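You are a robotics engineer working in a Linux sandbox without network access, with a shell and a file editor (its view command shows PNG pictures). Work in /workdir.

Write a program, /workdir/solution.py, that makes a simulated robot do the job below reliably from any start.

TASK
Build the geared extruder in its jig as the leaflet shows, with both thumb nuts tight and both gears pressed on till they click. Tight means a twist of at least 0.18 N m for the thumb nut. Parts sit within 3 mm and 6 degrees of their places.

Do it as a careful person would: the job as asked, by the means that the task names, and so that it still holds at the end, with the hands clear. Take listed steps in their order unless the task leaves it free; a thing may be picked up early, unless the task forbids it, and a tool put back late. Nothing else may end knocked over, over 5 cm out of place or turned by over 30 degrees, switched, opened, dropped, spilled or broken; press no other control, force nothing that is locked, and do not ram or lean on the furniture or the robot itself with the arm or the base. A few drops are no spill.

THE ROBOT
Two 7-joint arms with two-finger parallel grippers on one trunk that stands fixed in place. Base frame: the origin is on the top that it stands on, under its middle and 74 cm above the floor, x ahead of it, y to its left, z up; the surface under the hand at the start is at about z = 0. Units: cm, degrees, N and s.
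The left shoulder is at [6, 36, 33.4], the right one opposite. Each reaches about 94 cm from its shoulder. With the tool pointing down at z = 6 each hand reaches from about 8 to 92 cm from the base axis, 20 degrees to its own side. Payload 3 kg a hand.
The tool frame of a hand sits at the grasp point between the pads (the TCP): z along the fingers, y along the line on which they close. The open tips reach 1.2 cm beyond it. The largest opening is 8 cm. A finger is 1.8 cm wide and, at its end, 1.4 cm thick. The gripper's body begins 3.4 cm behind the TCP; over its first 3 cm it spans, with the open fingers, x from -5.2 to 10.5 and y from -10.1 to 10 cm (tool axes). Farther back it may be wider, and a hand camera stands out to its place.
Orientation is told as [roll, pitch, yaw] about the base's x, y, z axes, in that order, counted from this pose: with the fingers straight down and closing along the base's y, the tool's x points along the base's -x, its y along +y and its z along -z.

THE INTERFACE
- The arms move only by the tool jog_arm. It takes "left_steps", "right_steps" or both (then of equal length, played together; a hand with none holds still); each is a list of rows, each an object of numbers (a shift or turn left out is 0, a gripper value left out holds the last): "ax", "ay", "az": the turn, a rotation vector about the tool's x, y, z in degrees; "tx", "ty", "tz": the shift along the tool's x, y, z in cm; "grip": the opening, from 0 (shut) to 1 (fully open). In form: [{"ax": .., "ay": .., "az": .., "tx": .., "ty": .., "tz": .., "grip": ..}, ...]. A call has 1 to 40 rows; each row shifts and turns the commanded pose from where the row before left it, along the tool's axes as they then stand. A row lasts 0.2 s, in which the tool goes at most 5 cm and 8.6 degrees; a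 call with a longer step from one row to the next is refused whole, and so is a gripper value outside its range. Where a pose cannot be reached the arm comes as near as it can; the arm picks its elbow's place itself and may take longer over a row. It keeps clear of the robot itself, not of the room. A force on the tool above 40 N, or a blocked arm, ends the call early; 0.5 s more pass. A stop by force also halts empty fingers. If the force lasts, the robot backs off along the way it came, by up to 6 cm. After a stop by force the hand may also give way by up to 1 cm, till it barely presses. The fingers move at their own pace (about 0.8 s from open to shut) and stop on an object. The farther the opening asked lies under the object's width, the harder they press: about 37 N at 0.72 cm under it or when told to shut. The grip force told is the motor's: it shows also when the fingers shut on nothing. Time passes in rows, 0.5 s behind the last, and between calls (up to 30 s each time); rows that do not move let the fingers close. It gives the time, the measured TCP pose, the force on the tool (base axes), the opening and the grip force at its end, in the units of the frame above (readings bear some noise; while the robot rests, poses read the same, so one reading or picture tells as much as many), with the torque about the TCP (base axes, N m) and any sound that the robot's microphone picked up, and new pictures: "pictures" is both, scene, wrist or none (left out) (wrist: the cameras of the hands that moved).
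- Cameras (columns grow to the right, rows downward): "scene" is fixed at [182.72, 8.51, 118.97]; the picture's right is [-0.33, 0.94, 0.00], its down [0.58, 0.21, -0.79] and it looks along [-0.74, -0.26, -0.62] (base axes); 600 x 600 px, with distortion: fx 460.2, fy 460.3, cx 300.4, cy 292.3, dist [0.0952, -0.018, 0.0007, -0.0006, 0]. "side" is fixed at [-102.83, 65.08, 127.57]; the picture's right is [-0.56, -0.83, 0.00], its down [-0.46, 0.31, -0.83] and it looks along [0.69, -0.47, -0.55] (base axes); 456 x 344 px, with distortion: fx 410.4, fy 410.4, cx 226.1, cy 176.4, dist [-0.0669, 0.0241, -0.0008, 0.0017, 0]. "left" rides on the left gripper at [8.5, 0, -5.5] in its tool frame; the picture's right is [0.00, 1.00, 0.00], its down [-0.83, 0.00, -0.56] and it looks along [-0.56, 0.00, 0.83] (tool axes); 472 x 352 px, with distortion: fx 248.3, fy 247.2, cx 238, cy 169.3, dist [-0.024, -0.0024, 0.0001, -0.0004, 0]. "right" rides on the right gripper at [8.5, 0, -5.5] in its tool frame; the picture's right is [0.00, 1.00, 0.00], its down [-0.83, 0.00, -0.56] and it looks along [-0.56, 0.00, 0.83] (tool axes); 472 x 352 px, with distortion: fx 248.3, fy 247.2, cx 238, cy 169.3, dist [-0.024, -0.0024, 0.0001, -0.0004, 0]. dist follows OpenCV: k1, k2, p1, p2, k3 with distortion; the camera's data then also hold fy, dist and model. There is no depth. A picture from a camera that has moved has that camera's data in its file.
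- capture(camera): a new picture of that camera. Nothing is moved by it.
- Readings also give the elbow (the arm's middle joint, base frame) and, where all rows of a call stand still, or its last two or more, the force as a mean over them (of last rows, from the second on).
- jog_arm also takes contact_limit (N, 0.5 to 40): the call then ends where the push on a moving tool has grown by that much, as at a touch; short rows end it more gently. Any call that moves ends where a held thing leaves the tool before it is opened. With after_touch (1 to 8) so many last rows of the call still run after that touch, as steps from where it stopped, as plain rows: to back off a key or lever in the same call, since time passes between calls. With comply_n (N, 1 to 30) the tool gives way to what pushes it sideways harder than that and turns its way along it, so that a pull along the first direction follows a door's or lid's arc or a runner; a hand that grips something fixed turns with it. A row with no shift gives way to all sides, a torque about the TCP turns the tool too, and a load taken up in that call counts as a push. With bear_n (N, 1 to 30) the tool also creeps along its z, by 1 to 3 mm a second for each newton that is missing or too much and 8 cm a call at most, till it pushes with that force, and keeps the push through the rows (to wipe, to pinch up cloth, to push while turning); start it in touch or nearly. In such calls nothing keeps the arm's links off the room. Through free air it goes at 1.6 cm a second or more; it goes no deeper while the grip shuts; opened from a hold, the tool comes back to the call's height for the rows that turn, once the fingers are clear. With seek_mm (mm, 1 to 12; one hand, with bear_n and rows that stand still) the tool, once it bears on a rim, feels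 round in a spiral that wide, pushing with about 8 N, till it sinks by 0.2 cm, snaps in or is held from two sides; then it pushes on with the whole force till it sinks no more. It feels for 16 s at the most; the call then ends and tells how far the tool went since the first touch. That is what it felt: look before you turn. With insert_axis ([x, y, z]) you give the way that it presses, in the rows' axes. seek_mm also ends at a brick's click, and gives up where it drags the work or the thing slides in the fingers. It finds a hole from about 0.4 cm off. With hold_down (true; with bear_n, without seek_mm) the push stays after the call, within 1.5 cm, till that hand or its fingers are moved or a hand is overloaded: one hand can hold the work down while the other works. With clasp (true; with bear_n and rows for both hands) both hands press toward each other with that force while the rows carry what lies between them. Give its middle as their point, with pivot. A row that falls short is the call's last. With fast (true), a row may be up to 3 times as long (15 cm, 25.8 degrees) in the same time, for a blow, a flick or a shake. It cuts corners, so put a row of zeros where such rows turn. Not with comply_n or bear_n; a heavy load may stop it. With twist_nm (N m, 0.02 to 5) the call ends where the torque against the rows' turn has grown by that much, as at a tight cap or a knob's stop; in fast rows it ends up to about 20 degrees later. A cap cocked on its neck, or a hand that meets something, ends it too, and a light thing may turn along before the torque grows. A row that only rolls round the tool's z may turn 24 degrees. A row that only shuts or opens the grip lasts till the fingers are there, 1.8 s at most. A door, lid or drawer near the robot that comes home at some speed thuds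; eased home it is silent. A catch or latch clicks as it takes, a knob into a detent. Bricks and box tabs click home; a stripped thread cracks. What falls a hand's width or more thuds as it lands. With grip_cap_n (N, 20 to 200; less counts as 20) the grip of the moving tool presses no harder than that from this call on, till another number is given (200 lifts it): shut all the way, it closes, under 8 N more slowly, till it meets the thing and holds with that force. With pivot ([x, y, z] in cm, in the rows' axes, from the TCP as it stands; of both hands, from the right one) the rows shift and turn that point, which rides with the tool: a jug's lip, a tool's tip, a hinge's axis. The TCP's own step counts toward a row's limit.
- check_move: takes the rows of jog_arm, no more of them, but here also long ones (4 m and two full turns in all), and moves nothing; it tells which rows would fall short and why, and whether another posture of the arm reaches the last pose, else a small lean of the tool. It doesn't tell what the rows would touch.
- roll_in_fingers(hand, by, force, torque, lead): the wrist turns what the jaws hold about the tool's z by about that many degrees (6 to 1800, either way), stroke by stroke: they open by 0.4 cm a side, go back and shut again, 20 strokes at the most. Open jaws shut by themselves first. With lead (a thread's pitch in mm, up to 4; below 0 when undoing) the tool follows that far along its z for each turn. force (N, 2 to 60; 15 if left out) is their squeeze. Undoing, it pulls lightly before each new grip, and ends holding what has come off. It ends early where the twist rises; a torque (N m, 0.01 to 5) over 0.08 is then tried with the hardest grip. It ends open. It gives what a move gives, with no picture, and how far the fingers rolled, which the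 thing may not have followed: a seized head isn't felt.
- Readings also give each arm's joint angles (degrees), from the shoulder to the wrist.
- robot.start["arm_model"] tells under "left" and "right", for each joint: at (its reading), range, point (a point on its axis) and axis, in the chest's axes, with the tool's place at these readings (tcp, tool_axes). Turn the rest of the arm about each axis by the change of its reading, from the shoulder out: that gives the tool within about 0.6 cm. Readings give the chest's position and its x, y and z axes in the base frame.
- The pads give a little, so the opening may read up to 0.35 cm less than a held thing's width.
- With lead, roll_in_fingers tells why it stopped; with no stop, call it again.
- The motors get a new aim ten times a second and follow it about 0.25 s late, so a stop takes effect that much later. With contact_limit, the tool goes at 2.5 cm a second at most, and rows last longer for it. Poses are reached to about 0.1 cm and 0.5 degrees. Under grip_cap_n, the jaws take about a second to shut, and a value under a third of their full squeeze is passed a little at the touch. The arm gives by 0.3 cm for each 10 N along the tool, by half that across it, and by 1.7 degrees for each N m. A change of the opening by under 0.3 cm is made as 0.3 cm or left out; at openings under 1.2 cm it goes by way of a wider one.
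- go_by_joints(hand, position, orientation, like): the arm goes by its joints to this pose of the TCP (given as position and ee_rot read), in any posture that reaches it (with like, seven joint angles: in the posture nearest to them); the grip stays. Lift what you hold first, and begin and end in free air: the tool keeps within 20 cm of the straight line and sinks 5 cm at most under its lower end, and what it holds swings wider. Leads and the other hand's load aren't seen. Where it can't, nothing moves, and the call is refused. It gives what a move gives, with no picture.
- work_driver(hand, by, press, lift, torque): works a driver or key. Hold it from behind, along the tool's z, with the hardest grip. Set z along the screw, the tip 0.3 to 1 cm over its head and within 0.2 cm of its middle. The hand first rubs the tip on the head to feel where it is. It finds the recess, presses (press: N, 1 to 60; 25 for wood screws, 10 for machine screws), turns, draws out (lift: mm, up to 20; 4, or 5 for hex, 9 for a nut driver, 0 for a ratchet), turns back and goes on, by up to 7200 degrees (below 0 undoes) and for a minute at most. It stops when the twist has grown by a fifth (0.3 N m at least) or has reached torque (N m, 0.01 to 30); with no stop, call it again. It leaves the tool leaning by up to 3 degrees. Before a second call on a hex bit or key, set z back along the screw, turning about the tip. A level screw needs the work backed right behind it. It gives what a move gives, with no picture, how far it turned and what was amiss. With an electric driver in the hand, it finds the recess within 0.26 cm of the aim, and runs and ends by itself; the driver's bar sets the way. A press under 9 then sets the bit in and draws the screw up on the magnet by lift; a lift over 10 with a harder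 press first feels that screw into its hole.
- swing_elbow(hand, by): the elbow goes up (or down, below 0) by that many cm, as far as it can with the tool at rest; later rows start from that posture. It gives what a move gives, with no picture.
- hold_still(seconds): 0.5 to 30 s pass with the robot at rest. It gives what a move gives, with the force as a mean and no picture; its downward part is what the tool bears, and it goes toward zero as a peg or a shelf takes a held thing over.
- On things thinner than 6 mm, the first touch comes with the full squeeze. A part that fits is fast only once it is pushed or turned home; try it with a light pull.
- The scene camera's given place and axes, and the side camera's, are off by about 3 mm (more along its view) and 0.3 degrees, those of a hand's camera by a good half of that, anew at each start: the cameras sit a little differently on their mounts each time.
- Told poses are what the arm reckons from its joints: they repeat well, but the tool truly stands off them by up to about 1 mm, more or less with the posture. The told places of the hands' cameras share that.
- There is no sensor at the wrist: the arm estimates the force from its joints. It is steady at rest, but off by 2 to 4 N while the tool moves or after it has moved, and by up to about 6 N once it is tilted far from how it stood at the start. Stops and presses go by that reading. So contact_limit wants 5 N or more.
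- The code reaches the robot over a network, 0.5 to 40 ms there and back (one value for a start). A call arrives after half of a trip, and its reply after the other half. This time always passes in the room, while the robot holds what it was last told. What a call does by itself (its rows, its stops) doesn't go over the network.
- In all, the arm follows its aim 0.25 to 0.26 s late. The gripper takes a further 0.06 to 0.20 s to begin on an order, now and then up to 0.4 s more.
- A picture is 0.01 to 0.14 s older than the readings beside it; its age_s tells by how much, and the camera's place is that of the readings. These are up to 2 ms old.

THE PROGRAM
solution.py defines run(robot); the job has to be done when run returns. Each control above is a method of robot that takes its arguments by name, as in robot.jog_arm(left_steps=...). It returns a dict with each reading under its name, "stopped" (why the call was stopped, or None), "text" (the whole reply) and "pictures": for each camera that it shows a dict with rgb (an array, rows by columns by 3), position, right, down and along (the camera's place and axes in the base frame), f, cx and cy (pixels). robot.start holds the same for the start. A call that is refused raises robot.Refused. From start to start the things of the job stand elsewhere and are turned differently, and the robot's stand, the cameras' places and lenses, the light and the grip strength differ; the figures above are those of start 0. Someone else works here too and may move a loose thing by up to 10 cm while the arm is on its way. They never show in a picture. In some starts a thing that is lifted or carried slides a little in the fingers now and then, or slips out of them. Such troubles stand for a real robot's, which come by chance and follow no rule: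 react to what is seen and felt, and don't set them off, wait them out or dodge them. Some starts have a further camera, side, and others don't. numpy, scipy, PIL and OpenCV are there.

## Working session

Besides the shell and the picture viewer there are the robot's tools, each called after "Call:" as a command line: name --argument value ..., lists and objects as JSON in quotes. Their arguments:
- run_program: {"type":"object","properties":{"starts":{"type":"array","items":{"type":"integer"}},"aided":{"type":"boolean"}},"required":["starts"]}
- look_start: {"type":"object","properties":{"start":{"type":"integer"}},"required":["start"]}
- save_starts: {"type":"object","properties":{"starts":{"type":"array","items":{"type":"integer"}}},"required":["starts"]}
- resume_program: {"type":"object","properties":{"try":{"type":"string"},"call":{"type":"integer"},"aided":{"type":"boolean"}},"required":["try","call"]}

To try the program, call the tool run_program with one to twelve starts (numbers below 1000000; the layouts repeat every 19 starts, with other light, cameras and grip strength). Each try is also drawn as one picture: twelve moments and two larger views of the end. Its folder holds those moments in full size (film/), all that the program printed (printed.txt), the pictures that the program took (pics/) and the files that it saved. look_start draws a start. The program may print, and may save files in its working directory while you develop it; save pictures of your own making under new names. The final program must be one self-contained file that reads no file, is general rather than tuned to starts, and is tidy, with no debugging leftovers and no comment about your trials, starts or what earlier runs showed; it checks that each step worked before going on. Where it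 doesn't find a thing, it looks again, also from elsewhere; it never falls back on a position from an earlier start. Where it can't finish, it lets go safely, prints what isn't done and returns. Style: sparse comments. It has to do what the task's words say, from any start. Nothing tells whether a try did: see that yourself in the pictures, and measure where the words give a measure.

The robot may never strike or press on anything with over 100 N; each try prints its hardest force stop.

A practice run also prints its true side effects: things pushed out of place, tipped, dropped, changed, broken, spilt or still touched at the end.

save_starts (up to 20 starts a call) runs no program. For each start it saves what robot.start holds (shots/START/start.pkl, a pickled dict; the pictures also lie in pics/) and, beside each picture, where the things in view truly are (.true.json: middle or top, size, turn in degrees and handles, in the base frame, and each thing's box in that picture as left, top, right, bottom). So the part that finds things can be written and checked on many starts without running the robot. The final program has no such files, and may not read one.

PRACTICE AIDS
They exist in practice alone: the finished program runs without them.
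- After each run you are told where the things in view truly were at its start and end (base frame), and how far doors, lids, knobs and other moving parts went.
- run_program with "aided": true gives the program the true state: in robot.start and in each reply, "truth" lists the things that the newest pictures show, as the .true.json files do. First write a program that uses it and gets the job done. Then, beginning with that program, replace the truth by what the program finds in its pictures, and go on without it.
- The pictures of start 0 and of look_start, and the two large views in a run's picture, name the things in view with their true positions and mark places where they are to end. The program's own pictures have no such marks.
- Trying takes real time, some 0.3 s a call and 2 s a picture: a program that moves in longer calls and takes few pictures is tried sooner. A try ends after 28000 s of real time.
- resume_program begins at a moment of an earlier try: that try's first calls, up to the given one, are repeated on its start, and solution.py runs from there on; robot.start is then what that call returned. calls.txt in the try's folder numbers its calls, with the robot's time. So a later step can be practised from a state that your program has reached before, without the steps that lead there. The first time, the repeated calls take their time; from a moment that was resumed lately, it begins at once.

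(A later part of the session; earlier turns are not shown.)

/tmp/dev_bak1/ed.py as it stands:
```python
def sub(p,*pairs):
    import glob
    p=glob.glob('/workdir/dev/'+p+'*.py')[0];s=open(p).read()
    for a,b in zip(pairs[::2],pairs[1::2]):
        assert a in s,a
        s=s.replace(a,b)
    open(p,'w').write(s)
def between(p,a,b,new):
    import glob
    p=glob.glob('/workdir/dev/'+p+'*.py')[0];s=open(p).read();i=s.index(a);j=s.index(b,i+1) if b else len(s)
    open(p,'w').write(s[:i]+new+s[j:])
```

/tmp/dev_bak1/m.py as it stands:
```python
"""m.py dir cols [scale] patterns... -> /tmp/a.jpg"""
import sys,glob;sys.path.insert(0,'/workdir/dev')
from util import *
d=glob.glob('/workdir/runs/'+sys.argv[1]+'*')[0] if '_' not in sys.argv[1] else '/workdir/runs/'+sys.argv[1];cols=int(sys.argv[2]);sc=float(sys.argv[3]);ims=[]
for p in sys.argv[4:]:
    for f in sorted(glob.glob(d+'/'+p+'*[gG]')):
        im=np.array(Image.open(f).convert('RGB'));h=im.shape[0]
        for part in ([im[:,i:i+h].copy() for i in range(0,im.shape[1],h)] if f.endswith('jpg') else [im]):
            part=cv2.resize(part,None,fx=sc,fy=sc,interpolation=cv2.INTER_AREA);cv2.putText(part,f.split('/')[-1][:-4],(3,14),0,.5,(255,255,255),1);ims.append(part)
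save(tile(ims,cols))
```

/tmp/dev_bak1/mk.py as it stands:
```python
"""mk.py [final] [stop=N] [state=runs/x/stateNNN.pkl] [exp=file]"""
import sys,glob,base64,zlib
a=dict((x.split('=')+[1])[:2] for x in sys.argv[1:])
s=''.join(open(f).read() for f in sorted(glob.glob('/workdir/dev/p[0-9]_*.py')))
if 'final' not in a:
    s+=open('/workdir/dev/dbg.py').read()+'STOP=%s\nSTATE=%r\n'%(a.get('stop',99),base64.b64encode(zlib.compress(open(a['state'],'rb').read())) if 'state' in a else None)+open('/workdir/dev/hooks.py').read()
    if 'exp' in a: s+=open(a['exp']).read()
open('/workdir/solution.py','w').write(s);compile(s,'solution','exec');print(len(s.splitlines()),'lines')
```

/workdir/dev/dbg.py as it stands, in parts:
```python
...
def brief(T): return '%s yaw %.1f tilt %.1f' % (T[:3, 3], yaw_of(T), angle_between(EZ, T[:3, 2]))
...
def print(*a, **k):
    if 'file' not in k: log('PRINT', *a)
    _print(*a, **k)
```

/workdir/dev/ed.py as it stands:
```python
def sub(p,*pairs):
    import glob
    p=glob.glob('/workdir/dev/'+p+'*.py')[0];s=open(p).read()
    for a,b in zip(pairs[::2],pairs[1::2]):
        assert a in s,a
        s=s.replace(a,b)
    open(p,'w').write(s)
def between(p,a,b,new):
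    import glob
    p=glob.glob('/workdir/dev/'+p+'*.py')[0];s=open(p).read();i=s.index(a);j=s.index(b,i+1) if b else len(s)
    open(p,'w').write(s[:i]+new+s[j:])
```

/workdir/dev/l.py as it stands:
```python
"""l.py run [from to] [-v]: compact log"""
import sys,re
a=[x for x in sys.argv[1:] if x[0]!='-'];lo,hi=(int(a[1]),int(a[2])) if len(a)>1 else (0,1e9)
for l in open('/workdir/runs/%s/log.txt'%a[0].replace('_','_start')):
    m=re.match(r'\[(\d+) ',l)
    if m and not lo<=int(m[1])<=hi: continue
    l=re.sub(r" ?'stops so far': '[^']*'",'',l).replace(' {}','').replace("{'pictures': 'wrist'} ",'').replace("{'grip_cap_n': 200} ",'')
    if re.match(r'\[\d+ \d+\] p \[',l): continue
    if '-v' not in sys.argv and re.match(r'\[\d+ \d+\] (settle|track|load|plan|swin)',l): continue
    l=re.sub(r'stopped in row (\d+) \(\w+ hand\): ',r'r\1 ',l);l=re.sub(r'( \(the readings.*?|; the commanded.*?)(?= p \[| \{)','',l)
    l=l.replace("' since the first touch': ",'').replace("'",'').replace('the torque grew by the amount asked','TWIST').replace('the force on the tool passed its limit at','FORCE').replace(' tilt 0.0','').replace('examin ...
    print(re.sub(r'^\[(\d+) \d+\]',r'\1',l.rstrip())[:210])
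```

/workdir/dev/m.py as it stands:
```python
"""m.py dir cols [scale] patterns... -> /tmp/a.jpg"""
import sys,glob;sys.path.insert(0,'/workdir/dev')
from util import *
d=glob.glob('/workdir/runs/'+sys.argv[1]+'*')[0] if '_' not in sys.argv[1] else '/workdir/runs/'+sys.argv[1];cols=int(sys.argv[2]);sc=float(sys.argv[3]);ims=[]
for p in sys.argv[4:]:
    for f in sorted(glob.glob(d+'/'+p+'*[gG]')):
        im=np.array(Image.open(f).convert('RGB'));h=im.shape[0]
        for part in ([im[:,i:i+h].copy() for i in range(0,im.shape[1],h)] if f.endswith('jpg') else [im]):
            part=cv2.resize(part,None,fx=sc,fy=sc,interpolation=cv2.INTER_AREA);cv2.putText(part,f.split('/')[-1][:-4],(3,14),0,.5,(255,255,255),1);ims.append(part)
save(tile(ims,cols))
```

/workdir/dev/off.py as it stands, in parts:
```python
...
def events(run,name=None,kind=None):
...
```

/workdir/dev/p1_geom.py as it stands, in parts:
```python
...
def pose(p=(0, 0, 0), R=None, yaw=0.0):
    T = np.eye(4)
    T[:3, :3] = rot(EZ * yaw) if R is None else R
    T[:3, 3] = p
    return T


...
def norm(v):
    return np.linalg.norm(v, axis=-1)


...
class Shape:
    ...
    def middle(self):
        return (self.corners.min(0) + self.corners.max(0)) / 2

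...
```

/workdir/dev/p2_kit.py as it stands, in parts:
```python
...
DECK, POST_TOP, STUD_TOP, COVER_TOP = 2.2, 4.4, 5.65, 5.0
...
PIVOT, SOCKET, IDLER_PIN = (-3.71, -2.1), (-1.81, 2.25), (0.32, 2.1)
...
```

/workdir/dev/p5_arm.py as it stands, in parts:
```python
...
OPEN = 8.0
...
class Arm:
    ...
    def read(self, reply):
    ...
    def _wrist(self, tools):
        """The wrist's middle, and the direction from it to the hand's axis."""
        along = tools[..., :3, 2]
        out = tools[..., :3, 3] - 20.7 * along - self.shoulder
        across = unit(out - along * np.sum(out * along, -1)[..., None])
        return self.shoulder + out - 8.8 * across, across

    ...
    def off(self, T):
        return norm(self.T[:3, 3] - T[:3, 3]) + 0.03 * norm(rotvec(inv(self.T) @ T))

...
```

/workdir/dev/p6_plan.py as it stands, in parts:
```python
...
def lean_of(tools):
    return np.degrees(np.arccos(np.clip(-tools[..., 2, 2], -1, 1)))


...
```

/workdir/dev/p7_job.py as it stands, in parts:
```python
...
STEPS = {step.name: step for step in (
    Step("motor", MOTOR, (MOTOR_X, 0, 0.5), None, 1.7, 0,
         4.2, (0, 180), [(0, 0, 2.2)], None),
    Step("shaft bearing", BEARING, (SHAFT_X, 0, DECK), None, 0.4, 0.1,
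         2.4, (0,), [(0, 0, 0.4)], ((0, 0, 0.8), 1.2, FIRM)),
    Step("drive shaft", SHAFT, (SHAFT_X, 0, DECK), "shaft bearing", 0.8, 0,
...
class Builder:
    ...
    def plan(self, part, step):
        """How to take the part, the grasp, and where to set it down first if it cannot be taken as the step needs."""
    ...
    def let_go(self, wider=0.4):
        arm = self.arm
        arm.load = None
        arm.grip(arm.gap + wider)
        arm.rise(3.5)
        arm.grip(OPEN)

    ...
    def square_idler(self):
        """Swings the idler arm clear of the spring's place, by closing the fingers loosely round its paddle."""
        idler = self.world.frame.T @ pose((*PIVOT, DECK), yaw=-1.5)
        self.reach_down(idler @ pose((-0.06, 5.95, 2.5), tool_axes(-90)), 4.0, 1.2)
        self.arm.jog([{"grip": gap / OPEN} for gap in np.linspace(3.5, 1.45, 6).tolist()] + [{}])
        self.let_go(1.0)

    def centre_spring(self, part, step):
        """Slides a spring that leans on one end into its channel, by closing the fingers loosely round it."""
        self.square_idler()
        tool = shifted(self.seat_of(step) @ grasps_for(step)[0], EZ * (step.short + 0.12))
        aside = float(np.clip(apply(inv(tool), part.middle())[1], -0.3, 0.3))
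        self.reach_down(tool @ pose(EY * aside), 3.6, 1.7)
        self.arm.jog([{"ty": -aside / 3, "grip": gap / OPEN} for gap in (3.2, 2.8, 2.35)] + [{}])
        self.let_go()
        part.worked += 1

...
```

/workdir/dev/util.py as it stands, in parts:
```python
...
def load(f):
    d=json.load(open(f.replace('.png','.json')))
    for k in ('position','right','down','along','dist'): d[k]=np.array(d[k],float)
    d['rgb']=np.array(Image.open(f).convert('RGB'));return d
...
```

```bash
cd /workdir && sed -i '45s/    Image/    if ims: Image/' dev/dbg.py && sed -n 1,34p dev/dbg.py | cut -c1-240 && sed -n 47,80p dev/dbg.py | cut -c1-330 && cat > /tmp/t2.py <<'E'
exec(open('/workdir/dev/off.py').read())
import time
class R: start=pickle.load(open('/workdir/shots/0/start.pkl','rb'))
def show(b,part,step):
    t=time.time();p,g,rest=b.plan(part,STEPS[step])
    print(step,part.middle(),'%.1fs'%(time.time()-t),'NONE' if p.arm is None else ('%.2f'%p.cost,p.arm.side,'w %.1f lean %.0f'%(p.width,lean_of(p.pick)),'str %.1f'%norm(p.arm._wrist(p.pick)[0]-p.arm.shoulder),'direct' if rest is None else brief(rest)))
    return rest
b=Builder(R)
e=[e for e in events('026_start7','examine') if e.call==51][0];b.world=e.world;show(b,e.part,'motor')
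e=[e for e in events('026_start4','examine') if e.call==168][0];b.world=e.world
for i in range(3):
    r=show(b,e.part,'drive shaft')
    if r is None: break
    e.part.T=r
E
python3 /tmp/t2.py
```

```text
# ================================================================ development hooks
import pickle, time, base64, zlib, traceback
from PIL import Image
np.set_printoptions(precision=2, suppress=True, linewidth=200)
D = dict(calls=0, truth={}, n=0, t0=time.time(), clock=0, b=None)
NM = {'motor': 'extruder motor', 'bearing': 'sealed bearing', 'spring': 'idler spring'}
KINDS = {k.name: k for k in WANTED}
LOG = open('log.txt', 'w', buffering=1); EVENTS = []
def log(*a): print('[%d %.0f]' % (D['calls'], D['clock']), ' '.join(' '.join(map(str, a)).split()).replace('[ ', '[').replace(' ]', ']').replace(',', ''), file=LOG)
class Spy:
    def __init__(s, r):
        s.r = r; s.start = dict(r.start); s.Refused = r.Refused
        if STATE: s.start['pictures'] = {k: dict(position=[0, 0, 0], right=EX, down=EY, along=EZ) for k in ('left', 'right')}
    def __getattr__(s, name):
        def call(**k):
            o = getattr(s.r, name)(**k); D['calls'] += 1; D['clock'] = o.get('clock', D['clock']); D['last'] = o
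            tr = o.get('truth')
            if tr and o.get('pictures'): D['truth'] = tr['things'] if isinstance(tr, dict) else tr
            known = ('stops so', 'stopped', 'text', 'clock', 'pictures', 'truth', 'chest')
            std = ('position', 'ee_rot', 'ft_force', 'wrist_torque', 'finger_gap', 'grasp_force', 'joint angles', 'elbow')
            extra = {a: b for a, b in o.items() if not a.startswith(known) and not a.endswith(std) and 'mean' not in a and 'joints allow' not in a}
            if o['stopped'] or extra or 'seek_mm' in k or k.get('bear_n') in (1, 30) or name != 'jog_arm':
                if name == 'swing_elbow': extra = {}
                h = k.get('hand') or ('left' if 'left_steps' in k else 'right')
                log('   ', name[:4] * (name != 'jog_arm'), {a: b for a, b in k.items() if 'steps' not in a and (a, b) != ('contact_limit', 6)} or '', ('TOUCH' if 'as much as was asked' in o['stopped'] else 'SANK' if 'it sank' in o['stopped'
                    'p', o.get(h + '_position'), 'F', o.get(h + '_ft_force'), 'Tz', o.get(h + '_wrist_torque', [0] * 3)[2], 'gap', o.get(h + '_finger_gap'), o.get(h + '_joint angles') if 'reach' in str(extra) else '')
            for a in D['b'].arms if D['b'] else ():
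                if a.side + '_steps' in k or k.get('hand') == a.side:
                    a.read(o); u = unit(a._wrist(a.T)[0] - a.shoulder); sw = angle_between(np.cross(u, EZ), np.cross(u, a.elbow - a.shoulder))
                    if sw > 30 or abs(a.joints[4]) > 60: log('ELBOW', a.side, '%.0f' % sw, a.T[:3, 3].round(), 'bend %.0f %.0f' % a.bend(a.T), np.rint(a.joints).astype(int))
            return o
        return call
def terr(kind, T):
    c = [t for t in D['truth'] if t['name'] == NM.get(kind.name, kind.name)]
    if not c: return ''
    m = apply(T, kind.shape.middle()); t = min(c, key=lambda t: norm(m - t['centre']))
    return '| true %s yaw %s tilt %s err %s' % (t['centre'], t.get('yaw'), t.get('tilt'), m - t['centre'])
def hook(cls, name):
    def deco(f):
        orig = getattr(cls, name)
        setattr(cls, name, lambda *a, **k: f(orig, *a, **k))
    return deco
def dump(b):
    w = b.world
    return dict(calls=D['calls'], frame=w.frame.T, board=w.board.T, leaflet=w.leaflet.T, arm=b.arms.index(b.arm),
                parts=[(p.kind.name, p.T, p.seat) for p in w.parts], built={n: w.parts.index(p) for n, p in b.built.items()}, order=D.get('order', 0), worked=[p.worked for p in w.parts],
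                arms=[(a.mount, a.calibrated, a.woods, w.parts.index(a.load) if a.load else None, a.held) for a in b.arms])
def restore(b, s):
    w = b.world = World(s['frame']); w.board.T = s['board']; w.leaflet.T = s['leaflet']; b.arm = b.arms[s['arm']]; D['calls'] = s['calls']
    for n, T, seat in s['parts']:
        w.parts.append(Body(KINDS[n], T)); w.parts[-1].seat = seat
    b.built = {n: w.parts[i] for n, i in s['built'].items()}; D['skip'] = s['order']
    for p, p.worked in zip(w.parts, s['worked']): pass
    for a, (a.mount, a.calibrated, a.woods, load, a.held) in zip(b.arms, s['arms']):
        a.load = None if load is None else w.parts[load]
    b.arm.width = b.arm.gap
def keep(b): pickle.dump(dump(b), open('state%03d.pkl' % D['calls'], 'wb'))
#HOOKS
_print = print
def print(*a, **k):
    if 'file' not in k: log('PRINT', *a)
    _print(*a, **k)
motor [89.46 -1.54  3.26] 3.7s ('11.99', 'right', 'w 0.5 lean 45', 'str 71.1', '[25.75 -2.07  0.74] yaw 90.0 tilt 0.0')Traceback (most recent call last):
  File "/tmp/t2.py", line 12, in <module>
    r=show(b,e.part,'drive shaft')
  File "/tmp/t2.py", line 5, in show
    t=time.time();p,g,rest=b.plan(part,STEPS[step])
                           ~~~~~~^^^^^^^^^^^^^^^^^^
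  File "/workdir/dev/p7_job.py", line 260, in plan
    best = cheapest(part)
  File "/workdir/dev/p7_job.py", line 253, in cheapest
    plan = self.plan_direct(body, step, relief)
  File "/workdir/dev/p7_job.py", line 241, in plan_direct
    costs = arm.strain(self.seat_of(step) @ grasps) + 0.3 * np.arange(len(grasps)) + self.bother(arm)
                       ~~~~~~~~~~~~^^^^^^
  File "/workdir/dev/p7_job.py", line 216, in seat_of
    place = apply(self.built[step.on].T, np.subtract(step.seat, STEPS[step.on].seat) + EZ * step.entry)
                  ~~~~~~~~~~^^^^^^^^^
KeyError: 'shaft bearing'
```

```bash
cd /workdir && sed -i "s/^for i in range(3):/b.built={n:e.world.parts[i] for n,i in e.state['built'].items()}\nfor i in range(3):/" /tmp/t2.py && python3 /tmp/t2.py; ls runs/026_start7/state* runs/026_start11/state2[89]* runs/026_start11/state30* | tr '\n' ' '; python3 dev/mk.py stop=1 state=runs/026_start7/state047.pkl
```

```text
motor [89.46 -1.54  3.26] 4.4s ('11.99', 'right', 'w 0.5 lean 45', 'str 71.1', '[25.75 -2.07  0.74] yaw 90.0 tilt 0.0')
drive shaft [34.68 -5.01  1.4 ] 9.2s ('16.70', 'left', 'w 0.8 lean 0', 'str 43.5', '[32.31 -4.98  1.4 ] yaw 0.0 tilt 90.0')
drive shaft [34.71 -4.98  1.4 ] 1.9s ('8.14', 'left', 'w 0.8 lean 29', 'str 50.8', '[34.71 -4.98  0.8 ] yaw 150.0 tilt 0.0')
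drive shaft [34.71 -4.98  3.2 ] 0.1s ('0.47', 'left', 'w 0.8 lean 0', 'str 42.0', 'direct')
runs/026_start11/state290.pkl runs/026_start11/state296.pkl runs/026_start11/state303.pkl runs/026_start7/state021.pkl runs/026_start7/state047.pkl runs/026_start7/state054.pkl runs/026_start7/state062.pkl runs/026_start7/state069.pkl runs/026_start7/state076.pkl runs/026_start7/state083.pkl runs/026_start7/state090.pkl runs/026_start7/state099.pkl 1865 lines
loads; undefined: set()
```

Call:
resume_program --try "026_start7" --call 47 --aided true

```text
start 7: the program ran to its end; ended at 409 s after 89 calls; force stops 0; side effects: none; picture: runs/027_start7/film.png
truly, at the start (base frame, cm): extruder motor middle [84.6, -7.0, 3.6], turned 152.0 degrees; sealed bearing middle [75.7, -3.0, 2.0], turned 180.0 degrees; drive shaft middle [64.2, -3.0, 3.4], turned 180.0 degrees; idler arm middle [63.2, -9.7, 1.8], turned -167.0 degrees; sealed bearing middle [70.2, -3.0, 2.0], turned 180.0 degrees; idler spring middle [43.6, 0.1, 1.4], turned -131.0 degrees; filament guide middle [55.4, 13.5, 1.8], turned 105.0 degrees; cover plate middle [47.7, -9.0, 2.1], turned 180.0 degrees; thumb nut middle [58.3, -6.4, 1.6], turned 103.0 degrees; thumb nut middle [35.8, 1.2, 1.6], turned -91.0 degrees; small gear middle [35.8, -17.0, 1.9], turned -175.0 degrees; large gear middle [17.8, 12.5, 1.9], turned 15.0 degrees; extruder leaflet middle [45.7, -31.0, 13.3], turned -180.0 degrees; extruder kit board middle [47.7, -1.5, 1.0], turned 180.0 degrees; extruder frame middle [47.7, 6.0, 3.6], turned 180.0 degrees
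truly, at the end (base frame, cm): extruder motor middle [51.0, 5.9, 4.5], turned 90.0 degrees; sealed bearing middle [75.8, -3.0, 2.0], turned 175.0 degrees; drive shaft middle [64.2, -3.0, 3.4], turned 180.0 degrees; idler arm middle [63.2, -9.7, 1.8], turned -167.0 degrees; sealed bearing middle [70.2, -3.0, 2.0], turned 180.0 degrees; idler spring middle [43.7, 0.0, 1.4], turned -131.0 degrees; filament guide middle [55.4, 13.5, 1.8], turned 105.0 degrees; cover plate middle [47.7, -9.0, 2.1], turned 180.0 degrees; thumb nut middle [58.3, -6.4, 1.6], turned 103.0 degrees; small gear middle [35.8, -17.0, 1.9], turned -175.0 degrees; large gear middle [17.8, 12.5, 1.9], turned 15.0 degrees; extruder frame middle [47.7, 6.0, 3.6], turned 180.0 degrees; extruder kit board middle [47.7, -1.5, 1.0], turned 180.0 degrees; extruder leaflet middle [45.7, -31.0, 13.3], turned -180.0 degrees; white network lead middle [93.0, 6.0, 0.3]; blue network lead middle [93.0, 12.8, 0.3]
motor: it slipped out of the fingers
motor: it slipped out of the fingers
built 1
```

```bash
cd /workdir && python3 dev/l.py 027_7 0 999 -v | grep -v settle | cut -c1-170| head -60; python3 dev/mk.py stop=8 state=runs/026_start11/state290.pkl
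```

```text
47 === STEP 0 motor real 88
47 plan 10.88 right gap 1.9 yaw -164 lean 45 tips [0. 0. 5.5] via [25.75 -2.07 0.74] yaw 90.0
51 ex motor 0.60 [89.46 -1.46 0.08] yaw 83.0 | true [89.5 -1.6 3.2] yaw 173.0 tilt 0 err [-0.04 0.14 0.09]
51 plan 10.99 right gap 1.9 yaw -164 lean 45 tips [0. 0. 5.5] via [25.75 -2.07 0.74] yaw -90.0
53 track motor 0.53 moved [-0.01 -0.05 -0.] -0.2
58 STOP:r8 the held thing left the tool p [88.62 -1.77 9.32] F [2.0 -0.1 1.9] Tz -0.09 gap 0.0
58 PRINT motor: it slipped out of the fingers
58 >> recover
61 plan 9.54 right gap 1.9 yaw 15 lean 45 tips [0.39 0.16 5.08] via [25.75 -2.07 0.74] yaw 150.0
65 ex motor 0.64 [89.55 -1.55 0.04] yaw -5.4 | true [89.5 -1.7 3.2] yaw 175.0 tilt 0 err [0.05 0.15 0.04]
65 plan 11.81 right gap 1.9 yaw 17 lean 45 tips [0.13 0.05 5.64] via [25.75 -2.07 0.74] yaw 0.0
67 track motor 0.46 moved [0.3 -0.06 0.] -0.2
73 load gap 0.44 score 0.49 change [0.03 0. 0.] [0. -0.02 -0.1] | true [89.6 -1.7 6.2] yaw 176.0 tilt 0 err [0.23 0.1 0.02]
73 >> set_down
74 STOP:r15 the held thing left the tool p [75.22 3.48 15.17] F [1.8 0.8 1.9] Tz 0.13 gap 0.0
74 PRINT motor: it slipped out of the fingers
74 >> recover
77 plan 1.17 left gap 5.6 yaw -63 lean 20 direct
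82 swin {hand: left by: 30} p [75.88 3.49 19.55] F [-0.8 -1.1 -0.4] Tz 0.01 gap 8.0
83 ex motor 0.08 [75.61 3.33 8.82] yaw -164.3 tilt 19.4 | true [79.3 -2.0 2.9] yaw -177.0 tilt 90 err [-3.25 6.3 8.95]
83 >> search
87 spot motor 0.63 [79.17 1.24 3.16] yaw -89.0 tilt 90.0
91 swin {hand: left by: 30} p [77.87 -1.0 10.77] F [0.1 -0.8 -1.8] Tz 0.05 gap 8.0
92 ex motor 0.65 [79.08 1.06 2.79] yaw -86.4 tilt 90.0 | true [79.3 -2.0 2.9] yaw -177.0 tilt 90 err [-0.02 -0.14 -0.11]
92 plan 4.91 right gap 5.6 yaw 94 lean 30 tips [-0.15 0. 2.54] via [25.75 -2.07 0.74] yaw -30.0
93 plan 4.39 right gap 5.6 yaw 94 lean 30 tips [0.15 0. 2.54] via [25.75 -2.07 0.74] yaw 120.0
97 ex motor 0.60 [79.31 1.18 2.95] yaw -89.0 tilt 90.0 | true [79.3 -2.0 2.9] yaw -177.0 tilt 90 err [0.07 -0.03 0.05]
97 plan 4.01 right gap 5.6 yaw 91 lean 30 tips [0. 0. 2.8] via [25.75 -2.07 0.74] yaw -60.0
99 track motor 0.66 moved [0.01 0.1 0.] 0.8
105 load gap 4.22 score 0.50 change [-0. -0. -0.] [0. 0.02 0.01] | true [79.4 -2.0 5.8] yaw -177.0 tilt 90 err [0.04 0.13 0.1]
105 >> set_down
108 load gap 4.20 score 0.65 change [0.02 -0.02 0.] [-0. 0. -0.06] | true [25.7 -2.3 5.9] yaw -150.0 tilt 1 err [0.04 -0. 0.02]
110 TOUCH p [25.24 -1.2 4.21] F [0.3 0.7 -0.5] Tz -0.24 gap 4.2
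113 plan 0.28 right gap 5.6 yaw 120 lean 0 direct
117 ex motor 0.64 [25.74 -2.07 0.81] yaw 30.1 | true [25.7 -2.1 4.0] yaw -150.0 tilt 0 err [0.04 0.03 0.01]
117 plan 0.28 right gap 5.6 yaw 120 lean 0 direct
119 track motor 0.69 moved [0.03 0.02 -0.] -0.3
125 load gap 4.16 score 0.69 change [0. -0.01 1.38] [0.05 0.6 -0.19] | true [25.7 -2.1 5.5] yaw -150.0 tilt 0 err [0.02 0.06 0.08]
127 load gap 4.16 score 0.65 change [0. -0. 0.] [0. -0.02 -0.06] | true [50.9 6.0 8.1] yaw 89.0 tilt 1 err [0.06 -0.01 0.15]
127 track frame 0.69 moved [-0.01 -0.03 0.] 0.0
129 TOUCH p [50.9 6.0 6.22] F [0.6 1.4 -1.9] Tz -0.06 gap 4.16
129 inserted None at [0.05 -0.04 0.16] yaw 0.2 tilt 0.2
136 track frame 0.69 moved [0.02 0.03 -0.] -0.1
136 ex motor 0.53 [50.96 5.95 1.35] yaw -0.5 | true [51.0 5.9 4.5] yaw 90.0 tilt 0 err [-0.04 0.05 0.05]
136 MISFIT [0.09 0.04 0.22] kit [3.23 -0.09 0.54] yaw -0.2
136 PRINT built 1
136 END real 396 cpu 85 built 1
1865 lines
loads; undefined: set()
```

Call:
resume_program --try "026_start11" --call 290 --aided true

```text
start 11: the program ran to its end; ended at 1133 s after 102 calls; force stops 0; side effects: none; picture: runs/028_start11/film.png
truly, at the start (base frame, cm): extruder motor middle [69.3, 12.9, 4.0], turned 147.0 degrees; sealed bearing middle [75.7, -3.0, 2.0], turned 180.0 degrees; drive shaft middle [64.2, -3.0, 3.4], turned 180.0 degrees; idler arm middle [57.4, 12.8, 1.8], turned -119.0 degrees; sealed bearing middle [70.2, -3.0, 2.0], turned 180.0 degrees; idler spring middle [83.3, -1.3, 0.6], turned 91.0 degrees; filament guide middle [52.2, -2.2, 1.8], turned -104.0 degrees; cover plate middle [47.7, -9.0, 2.1], turned -180.0 degrees; thumb nut middle [27.4, -15.3, 1.6], turned -144.0 degrees; thumb nut middle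 [28.0, -4.4, 1.6], turned 76.0 degrees; small gear middle [22.7, 1.1, 1.9], turned 70.0 degrees; large gear middle [14.1, 2.9, 1.9], turned -81.0 degrees; extruder leaflet middle [47.3, -30.4, 13.3], turned -178.0 degrees; extruder kit board middle [47.7, -1.5, 1.0], turned -180.0 degrees; extruder frame middle [47.7, 6.0, 3.6], turned -180.0 degrees; white network lead middle [93.0, 6.0, 0.3]
truly, at the end (base frame, cm): extruder motor middle [50.8, 6.1, 4.5], turned 180.0 degrees; sealed bearing middle [44.2, 6.0, 4.2], turned 120.0 degrees; drive shaft middle [46.3, 6.1, 5.5], turned -105.0 degrees; idler arm middle [43.9, 6.8, 4.0], turned 179.0 degrees; sealed bearing middle [46.2, 6.1, 3.4], turned -71.0 degrees; idler spring middle [42.0, 8.1, 4.0], turned 0.0 degrees; filament guide middle [52.1, -2.1, 1.8], turned -104.0 degrees; cover plate middle [47.6, -8.9, 2.1], turned -180.0 degrees; thumb nut middle [27.3, -15.2, 1.6], turned -144.0 degrees; thumb nut middle [27.9, -4.3, 1.6], turned 76.0 degrees; small gear middle [22.6, 1.2, 1.9], turned 70.0 degrees; large gear middle [14.0, 2.9, 1.9], turned -81.0 degrees; extruder leaflet middle [47.3, -30.4, 13.3], turned -178.0 degrees
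spring: the fingers cannot get at it
spring: the fingers cannot get at it
spring: the fingers cannot get at it
spring: the fingers cannot get at it
spring: the fingers cannot get at it
spring: the fingers cannot get at it
spring: the fingers cannot get at it
spring: the fingers cannot get at it
Stopped: the spring could not be built in.
Not done: spring, filament guide, cover plate, first thumb nut, second thumb nut, small gear, large gear.
built 5
```

```bash
cd /workdir && python3 dev/l.py 028_11 0 350 -v | cut -c1-170| head -50; ls runs/028_start11/*ex.jpg | head -4; python3 dev/m.py 028_start11 2 0.9 $(ls runs/028_start11/ | grep ex.jpg | sed -n '1p;3p' | sed 's/.jpg//')
```

```text
290 === STEP 6 spring real 876
294 track frame 0.55 moved [0. 0.03 -0.] 0.0
294 ex spring 0.57 [41.83 8.12 4.29] yaw 170.0 tilt 15.8 | true [41.9 8.0 4.1] yaw 0.0 tilt 28 err [-0.07 0.12 0.19]
294 MISFIT [0.12 0.69 13.44] kit [-5.72 2. 3.49] yaw 169.8 tilt 15.8
294 >> centre_spring
294 >> square_idler
297 settle [2 -3 -2 3]
298 settle [-2 7 1 3]
305 settle [-7 -2 -10 3]
306 settle [1 -3 8 3]
314 track frame 0.56 moved [0.02 -0. -0.] 0.0
314 ex spring 0.60 [41.99 8.16 4.1] yaw 173.3 tilt 29.1 | true [42.0 8.1 4.0] yaw 0.0 tilt 25 err [-0.01 0.06 0.1]
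314 MISFIT [0.05 0.51 18.82] kit [-5.57 2.04 3.31] yaw 173.1 tilt 29.1
314 >> centre_spring
314 >> square_idler
317 settle [-4 4 1 2]
318 settle [0 -4 5 2]
325 settle [-5 2 2 1]
326 settle [3 -4 -2 1]
334 track frame 0.56 moved [0. 0. -0.] 0.0
334 ex spring 0.58 [42.01 8.13 4.03] yaw 174.7 tilt 34.5 | true [42.0 8.1 4.0] yaw 0.0 tilt 25 err [0.01 0.03 0.03]
334 MISFIT [0.04 0.43 25.54] kit [-5.56 2.01 3.23] yaw 174.5 tilt 34.5
334 plan NONE
334 PRINT spring: the fingers cannot get at it
334 >> recover
341 track frame 0.58 moved [-0.01 -0.02 -0.] 0.0
341 ex spring 0.62 [42.04 8.13 4.11] yaw 173.8 tilt 36.5 | true [42.0 8.1 4.0] yaw 0.0 tilt 25 err [0.04 0.03 0.11]
341 MISFIT [0.08 0.51 28.47] kit [-5.52 2.03 3.31] yaw 173.6 tilt 36.5
341 plan NONE
341 PRINT spring: the fingers cannot get at it
341 >> recover
348 track frame 0.55 moved [0. 0.03 -0.] -0.0
348 ex spring 0.58 [42.02 8.2 4.14] yaw 175.3 tilt 24.0 | true [42.0 8.1 4.0] yaw 0.0 tilt 25 err [0.02 0.1 0.14]
348 MISFIT [0.09 0.54 17.74] kit [-5.54 2.07 3.34] yaw 175.1 tilt 24.0
348 plan 9.81 right gap 3.6 yaw 84 lean 17 tips [0. -0.6 0.2] via [34.78 -5.04 1.35] yaw 0.0
runs/028_start11/d294_ex.jpg
runs/028_start11/d314_ex.jpg
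runs/028_start11/d334_ex.jpg
runs/028_start11/d341_ex.jpg
```

View /tmp/a.jpg

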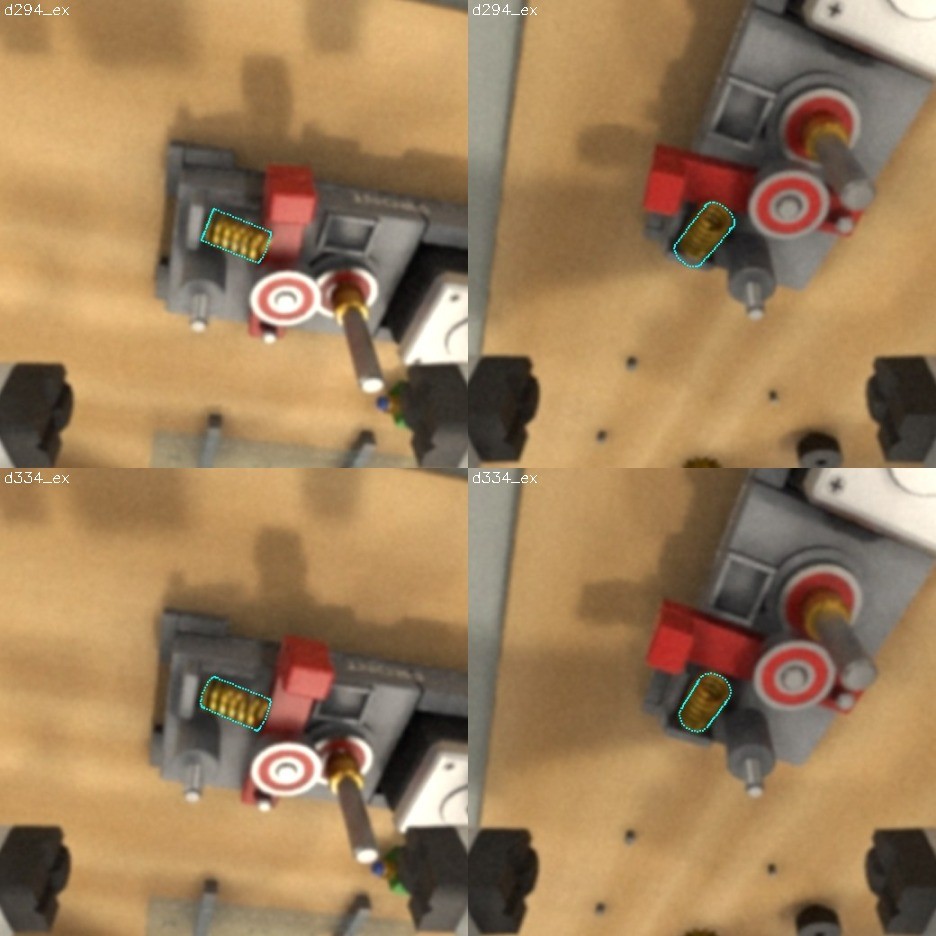

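```bash
cd /workdir && python3 - <<'E'
exec(open('dev/ed.py').read())
sub('p7','pose((*PIVOT, DECK), yaw=-1.5)','pose((*PIVOT, DECK), yaw=-2.4)',
'''[{"ty": -aside / 3, "grip": gap / OPEN} for gap in (3.2, 2.8, 2.35)] + [{}])
        self.let_go()''','''[{"ty": -aside / 4, "grip": gap / OPEN} for gap in (3.1, 2.7, 2.3, 1.9)] + [{}])
        self.let_go(0.7)''')
E
python3 dev/mk.py stop=8 limit=300 state=runs/026_start11/state290.pkl
```

```text
1865 lines
loads; undefined: set()
```

Call:
resume_program --try "026_start11" --call 290 --aided true

```text
start 11: the program ran to its end; ended at 845 s after 48 calls; force stops 0; side effects: none; picture: runs/029_start11/film.png
truly, at the start (base frame, cm): extruder motor middle [69.3, 12.9, 4.0], turned 147.0 degrees; sealed bearing middle [75.7, -3.0, 2.0], turned 180.0 degrees; drive shaft middle [64.2, -3.0, 3.4], turned 180.0 degrees; idler arm middle [57.4, 12.8, 1.8], turned -119.0 degrees; sealed bearing middle [70.2, -3.0, 2.0], turned 180.0 degrees; idler spring middle [83.3, -1.3, 0.6], turned 91.0 degrees; filament guide middle [52.2, -2.2, 1.8], turned -104.0 degrees; cover plate middle [47.7, -9.0, 2.1], turned -180.0 degrees; thumb nut middle [27.4, -15.3, 1.6], turned -144.0 degrees; thumb nut middle [28.0, -4.4, 1.6], turned 76.0 degrees; small gear middle [22.7, 1.1, 1.9], turned 70.0 degrees; large gear middle [14.1, 2.9, 1.9], turned -81.0 degrees; extruder leaflet middle [47.3, -30.4, 13.3], turned -178.0 degrees; extruder kit board middle [47.7, -1.5, 1.0], turned -180.0 degrees; extruder frame middle [47.7, 6.0, 3.6], turned -180.0 degrees; white network lead middle [93.0, 6.0, 0.3]
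truly, at the end (base frame, cm): extruder motor middle [50.9, 6.1, 4.5], turned 180.0 degrees; sealed bearing middle [44.4, 6.1, 4.2], turned 119.0 degrees; drive shaft middle [46.4, 6.1, 5.5], turned -105.0 degrees; idler arm middle [44.1, 6.9, 4.0], turned 177.0 degrees; sealed bearing middle [46.3, 6.1, 3.4], turned -71.0 degrees; idler spring middle [42.0, 8.1, 3.6], turned 0.0 degrees; filament guide middle [45.8, 8.9, 4.0], turned 180.0 degrees; cover plate middle [47.6, -8.9, 2.1], turned -180.0 degrees; thumb nut middle [27.3, -15.2, 1.6], turned -144.0 degrees; thumb nut middle [27.9, -4.3, 1.6], turned 76.0 degrees; small gear middle [22.6, 1.2, 1.9], turned 70.0 degrees; large gear middle [14.0, 3.0, 1.9], turned -81.0 degrees; extruder frame middle [47.6, 6.1, 3.6], turned -180.0 degrees; extruder kit board middle [47.6, -1.4, 1.0], turned -180.0 degrees; extruder leaflet middle [47.3, -30.4, 13.3], turned -178.0 degrees
built 7
```

```bash
cd /workdir && python3 dev/l.py 029_11 0 450 | cut -c1-170| head -30
```

```text
290 === STEP 6 spring real 1
294 ex spring 0.56 [41.82 8.03 4.09] yaw -5.2 tilt 31.1 | true [41.9 8.0 4.1] yaw 0.0 tilt 28 err [-0.08 0.03 -0.01]
294 MISFIT [0.15 0.49 26.35] kit [-5.73 1.91 3.29] yaw -5.3 tilt 31.1
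294 >> centre_spring
294 >> square_idler
314 ex spring 0.49 [41.7 8.07 3.35] yaw -0.2 tilt 15.0 | true [41.8 8.1 3.6] yaw 0.0 tilt 11 err [-0.1 -0.03 -0.25]
314 MISFIT [0.25 -0.24 0.38] kit [-5.85 1.97 2.56] yaw -0.4 tilt 15.0
314 === STEP 7 filament guide real 51
318 ex filament guide 0.68 [52.61 -2.2 0.83] yaw 75.0 | true [52.1 -2.1 1.8] yaw -104.0 tilt 0 err [0.01 0.03 0.03]
330 TOUCH p [45.76 8.01 6.28] F [0.2 -0.8 2.2] Tz -0.01 gap 1.26
331 {bear_n: 9 seek_mm: 3} SANK {[0.14 0.02 -0.43]} p [45.9 8.04 5.85] F [1.1 -0.7 1.9] Tz -0.04 gap 1.26
331 inserted None at [0.11 0.04 0.09] yaw -0.5 tilt 1.5
338 ex filament guide 0.61 [45.92 8.31 3.08] yaw -2.4 tilt 4.2 | true [45.8 8.9 4.0] yaw 180.0 tilt 0 err [0.09 -0.02 0.05]
338 MISFIT [0.05 0.05 4.89] kit [-1.75 2.16 2.28] yaw -2.6 tilt 4.2
338 PRINT built 7
338 END real 159 cpu 17 built 7
```

```bash
cd /workdir; python3 dev/mk.py limit=5000
```

```text
1865 lines
loads; undefined: set()
```

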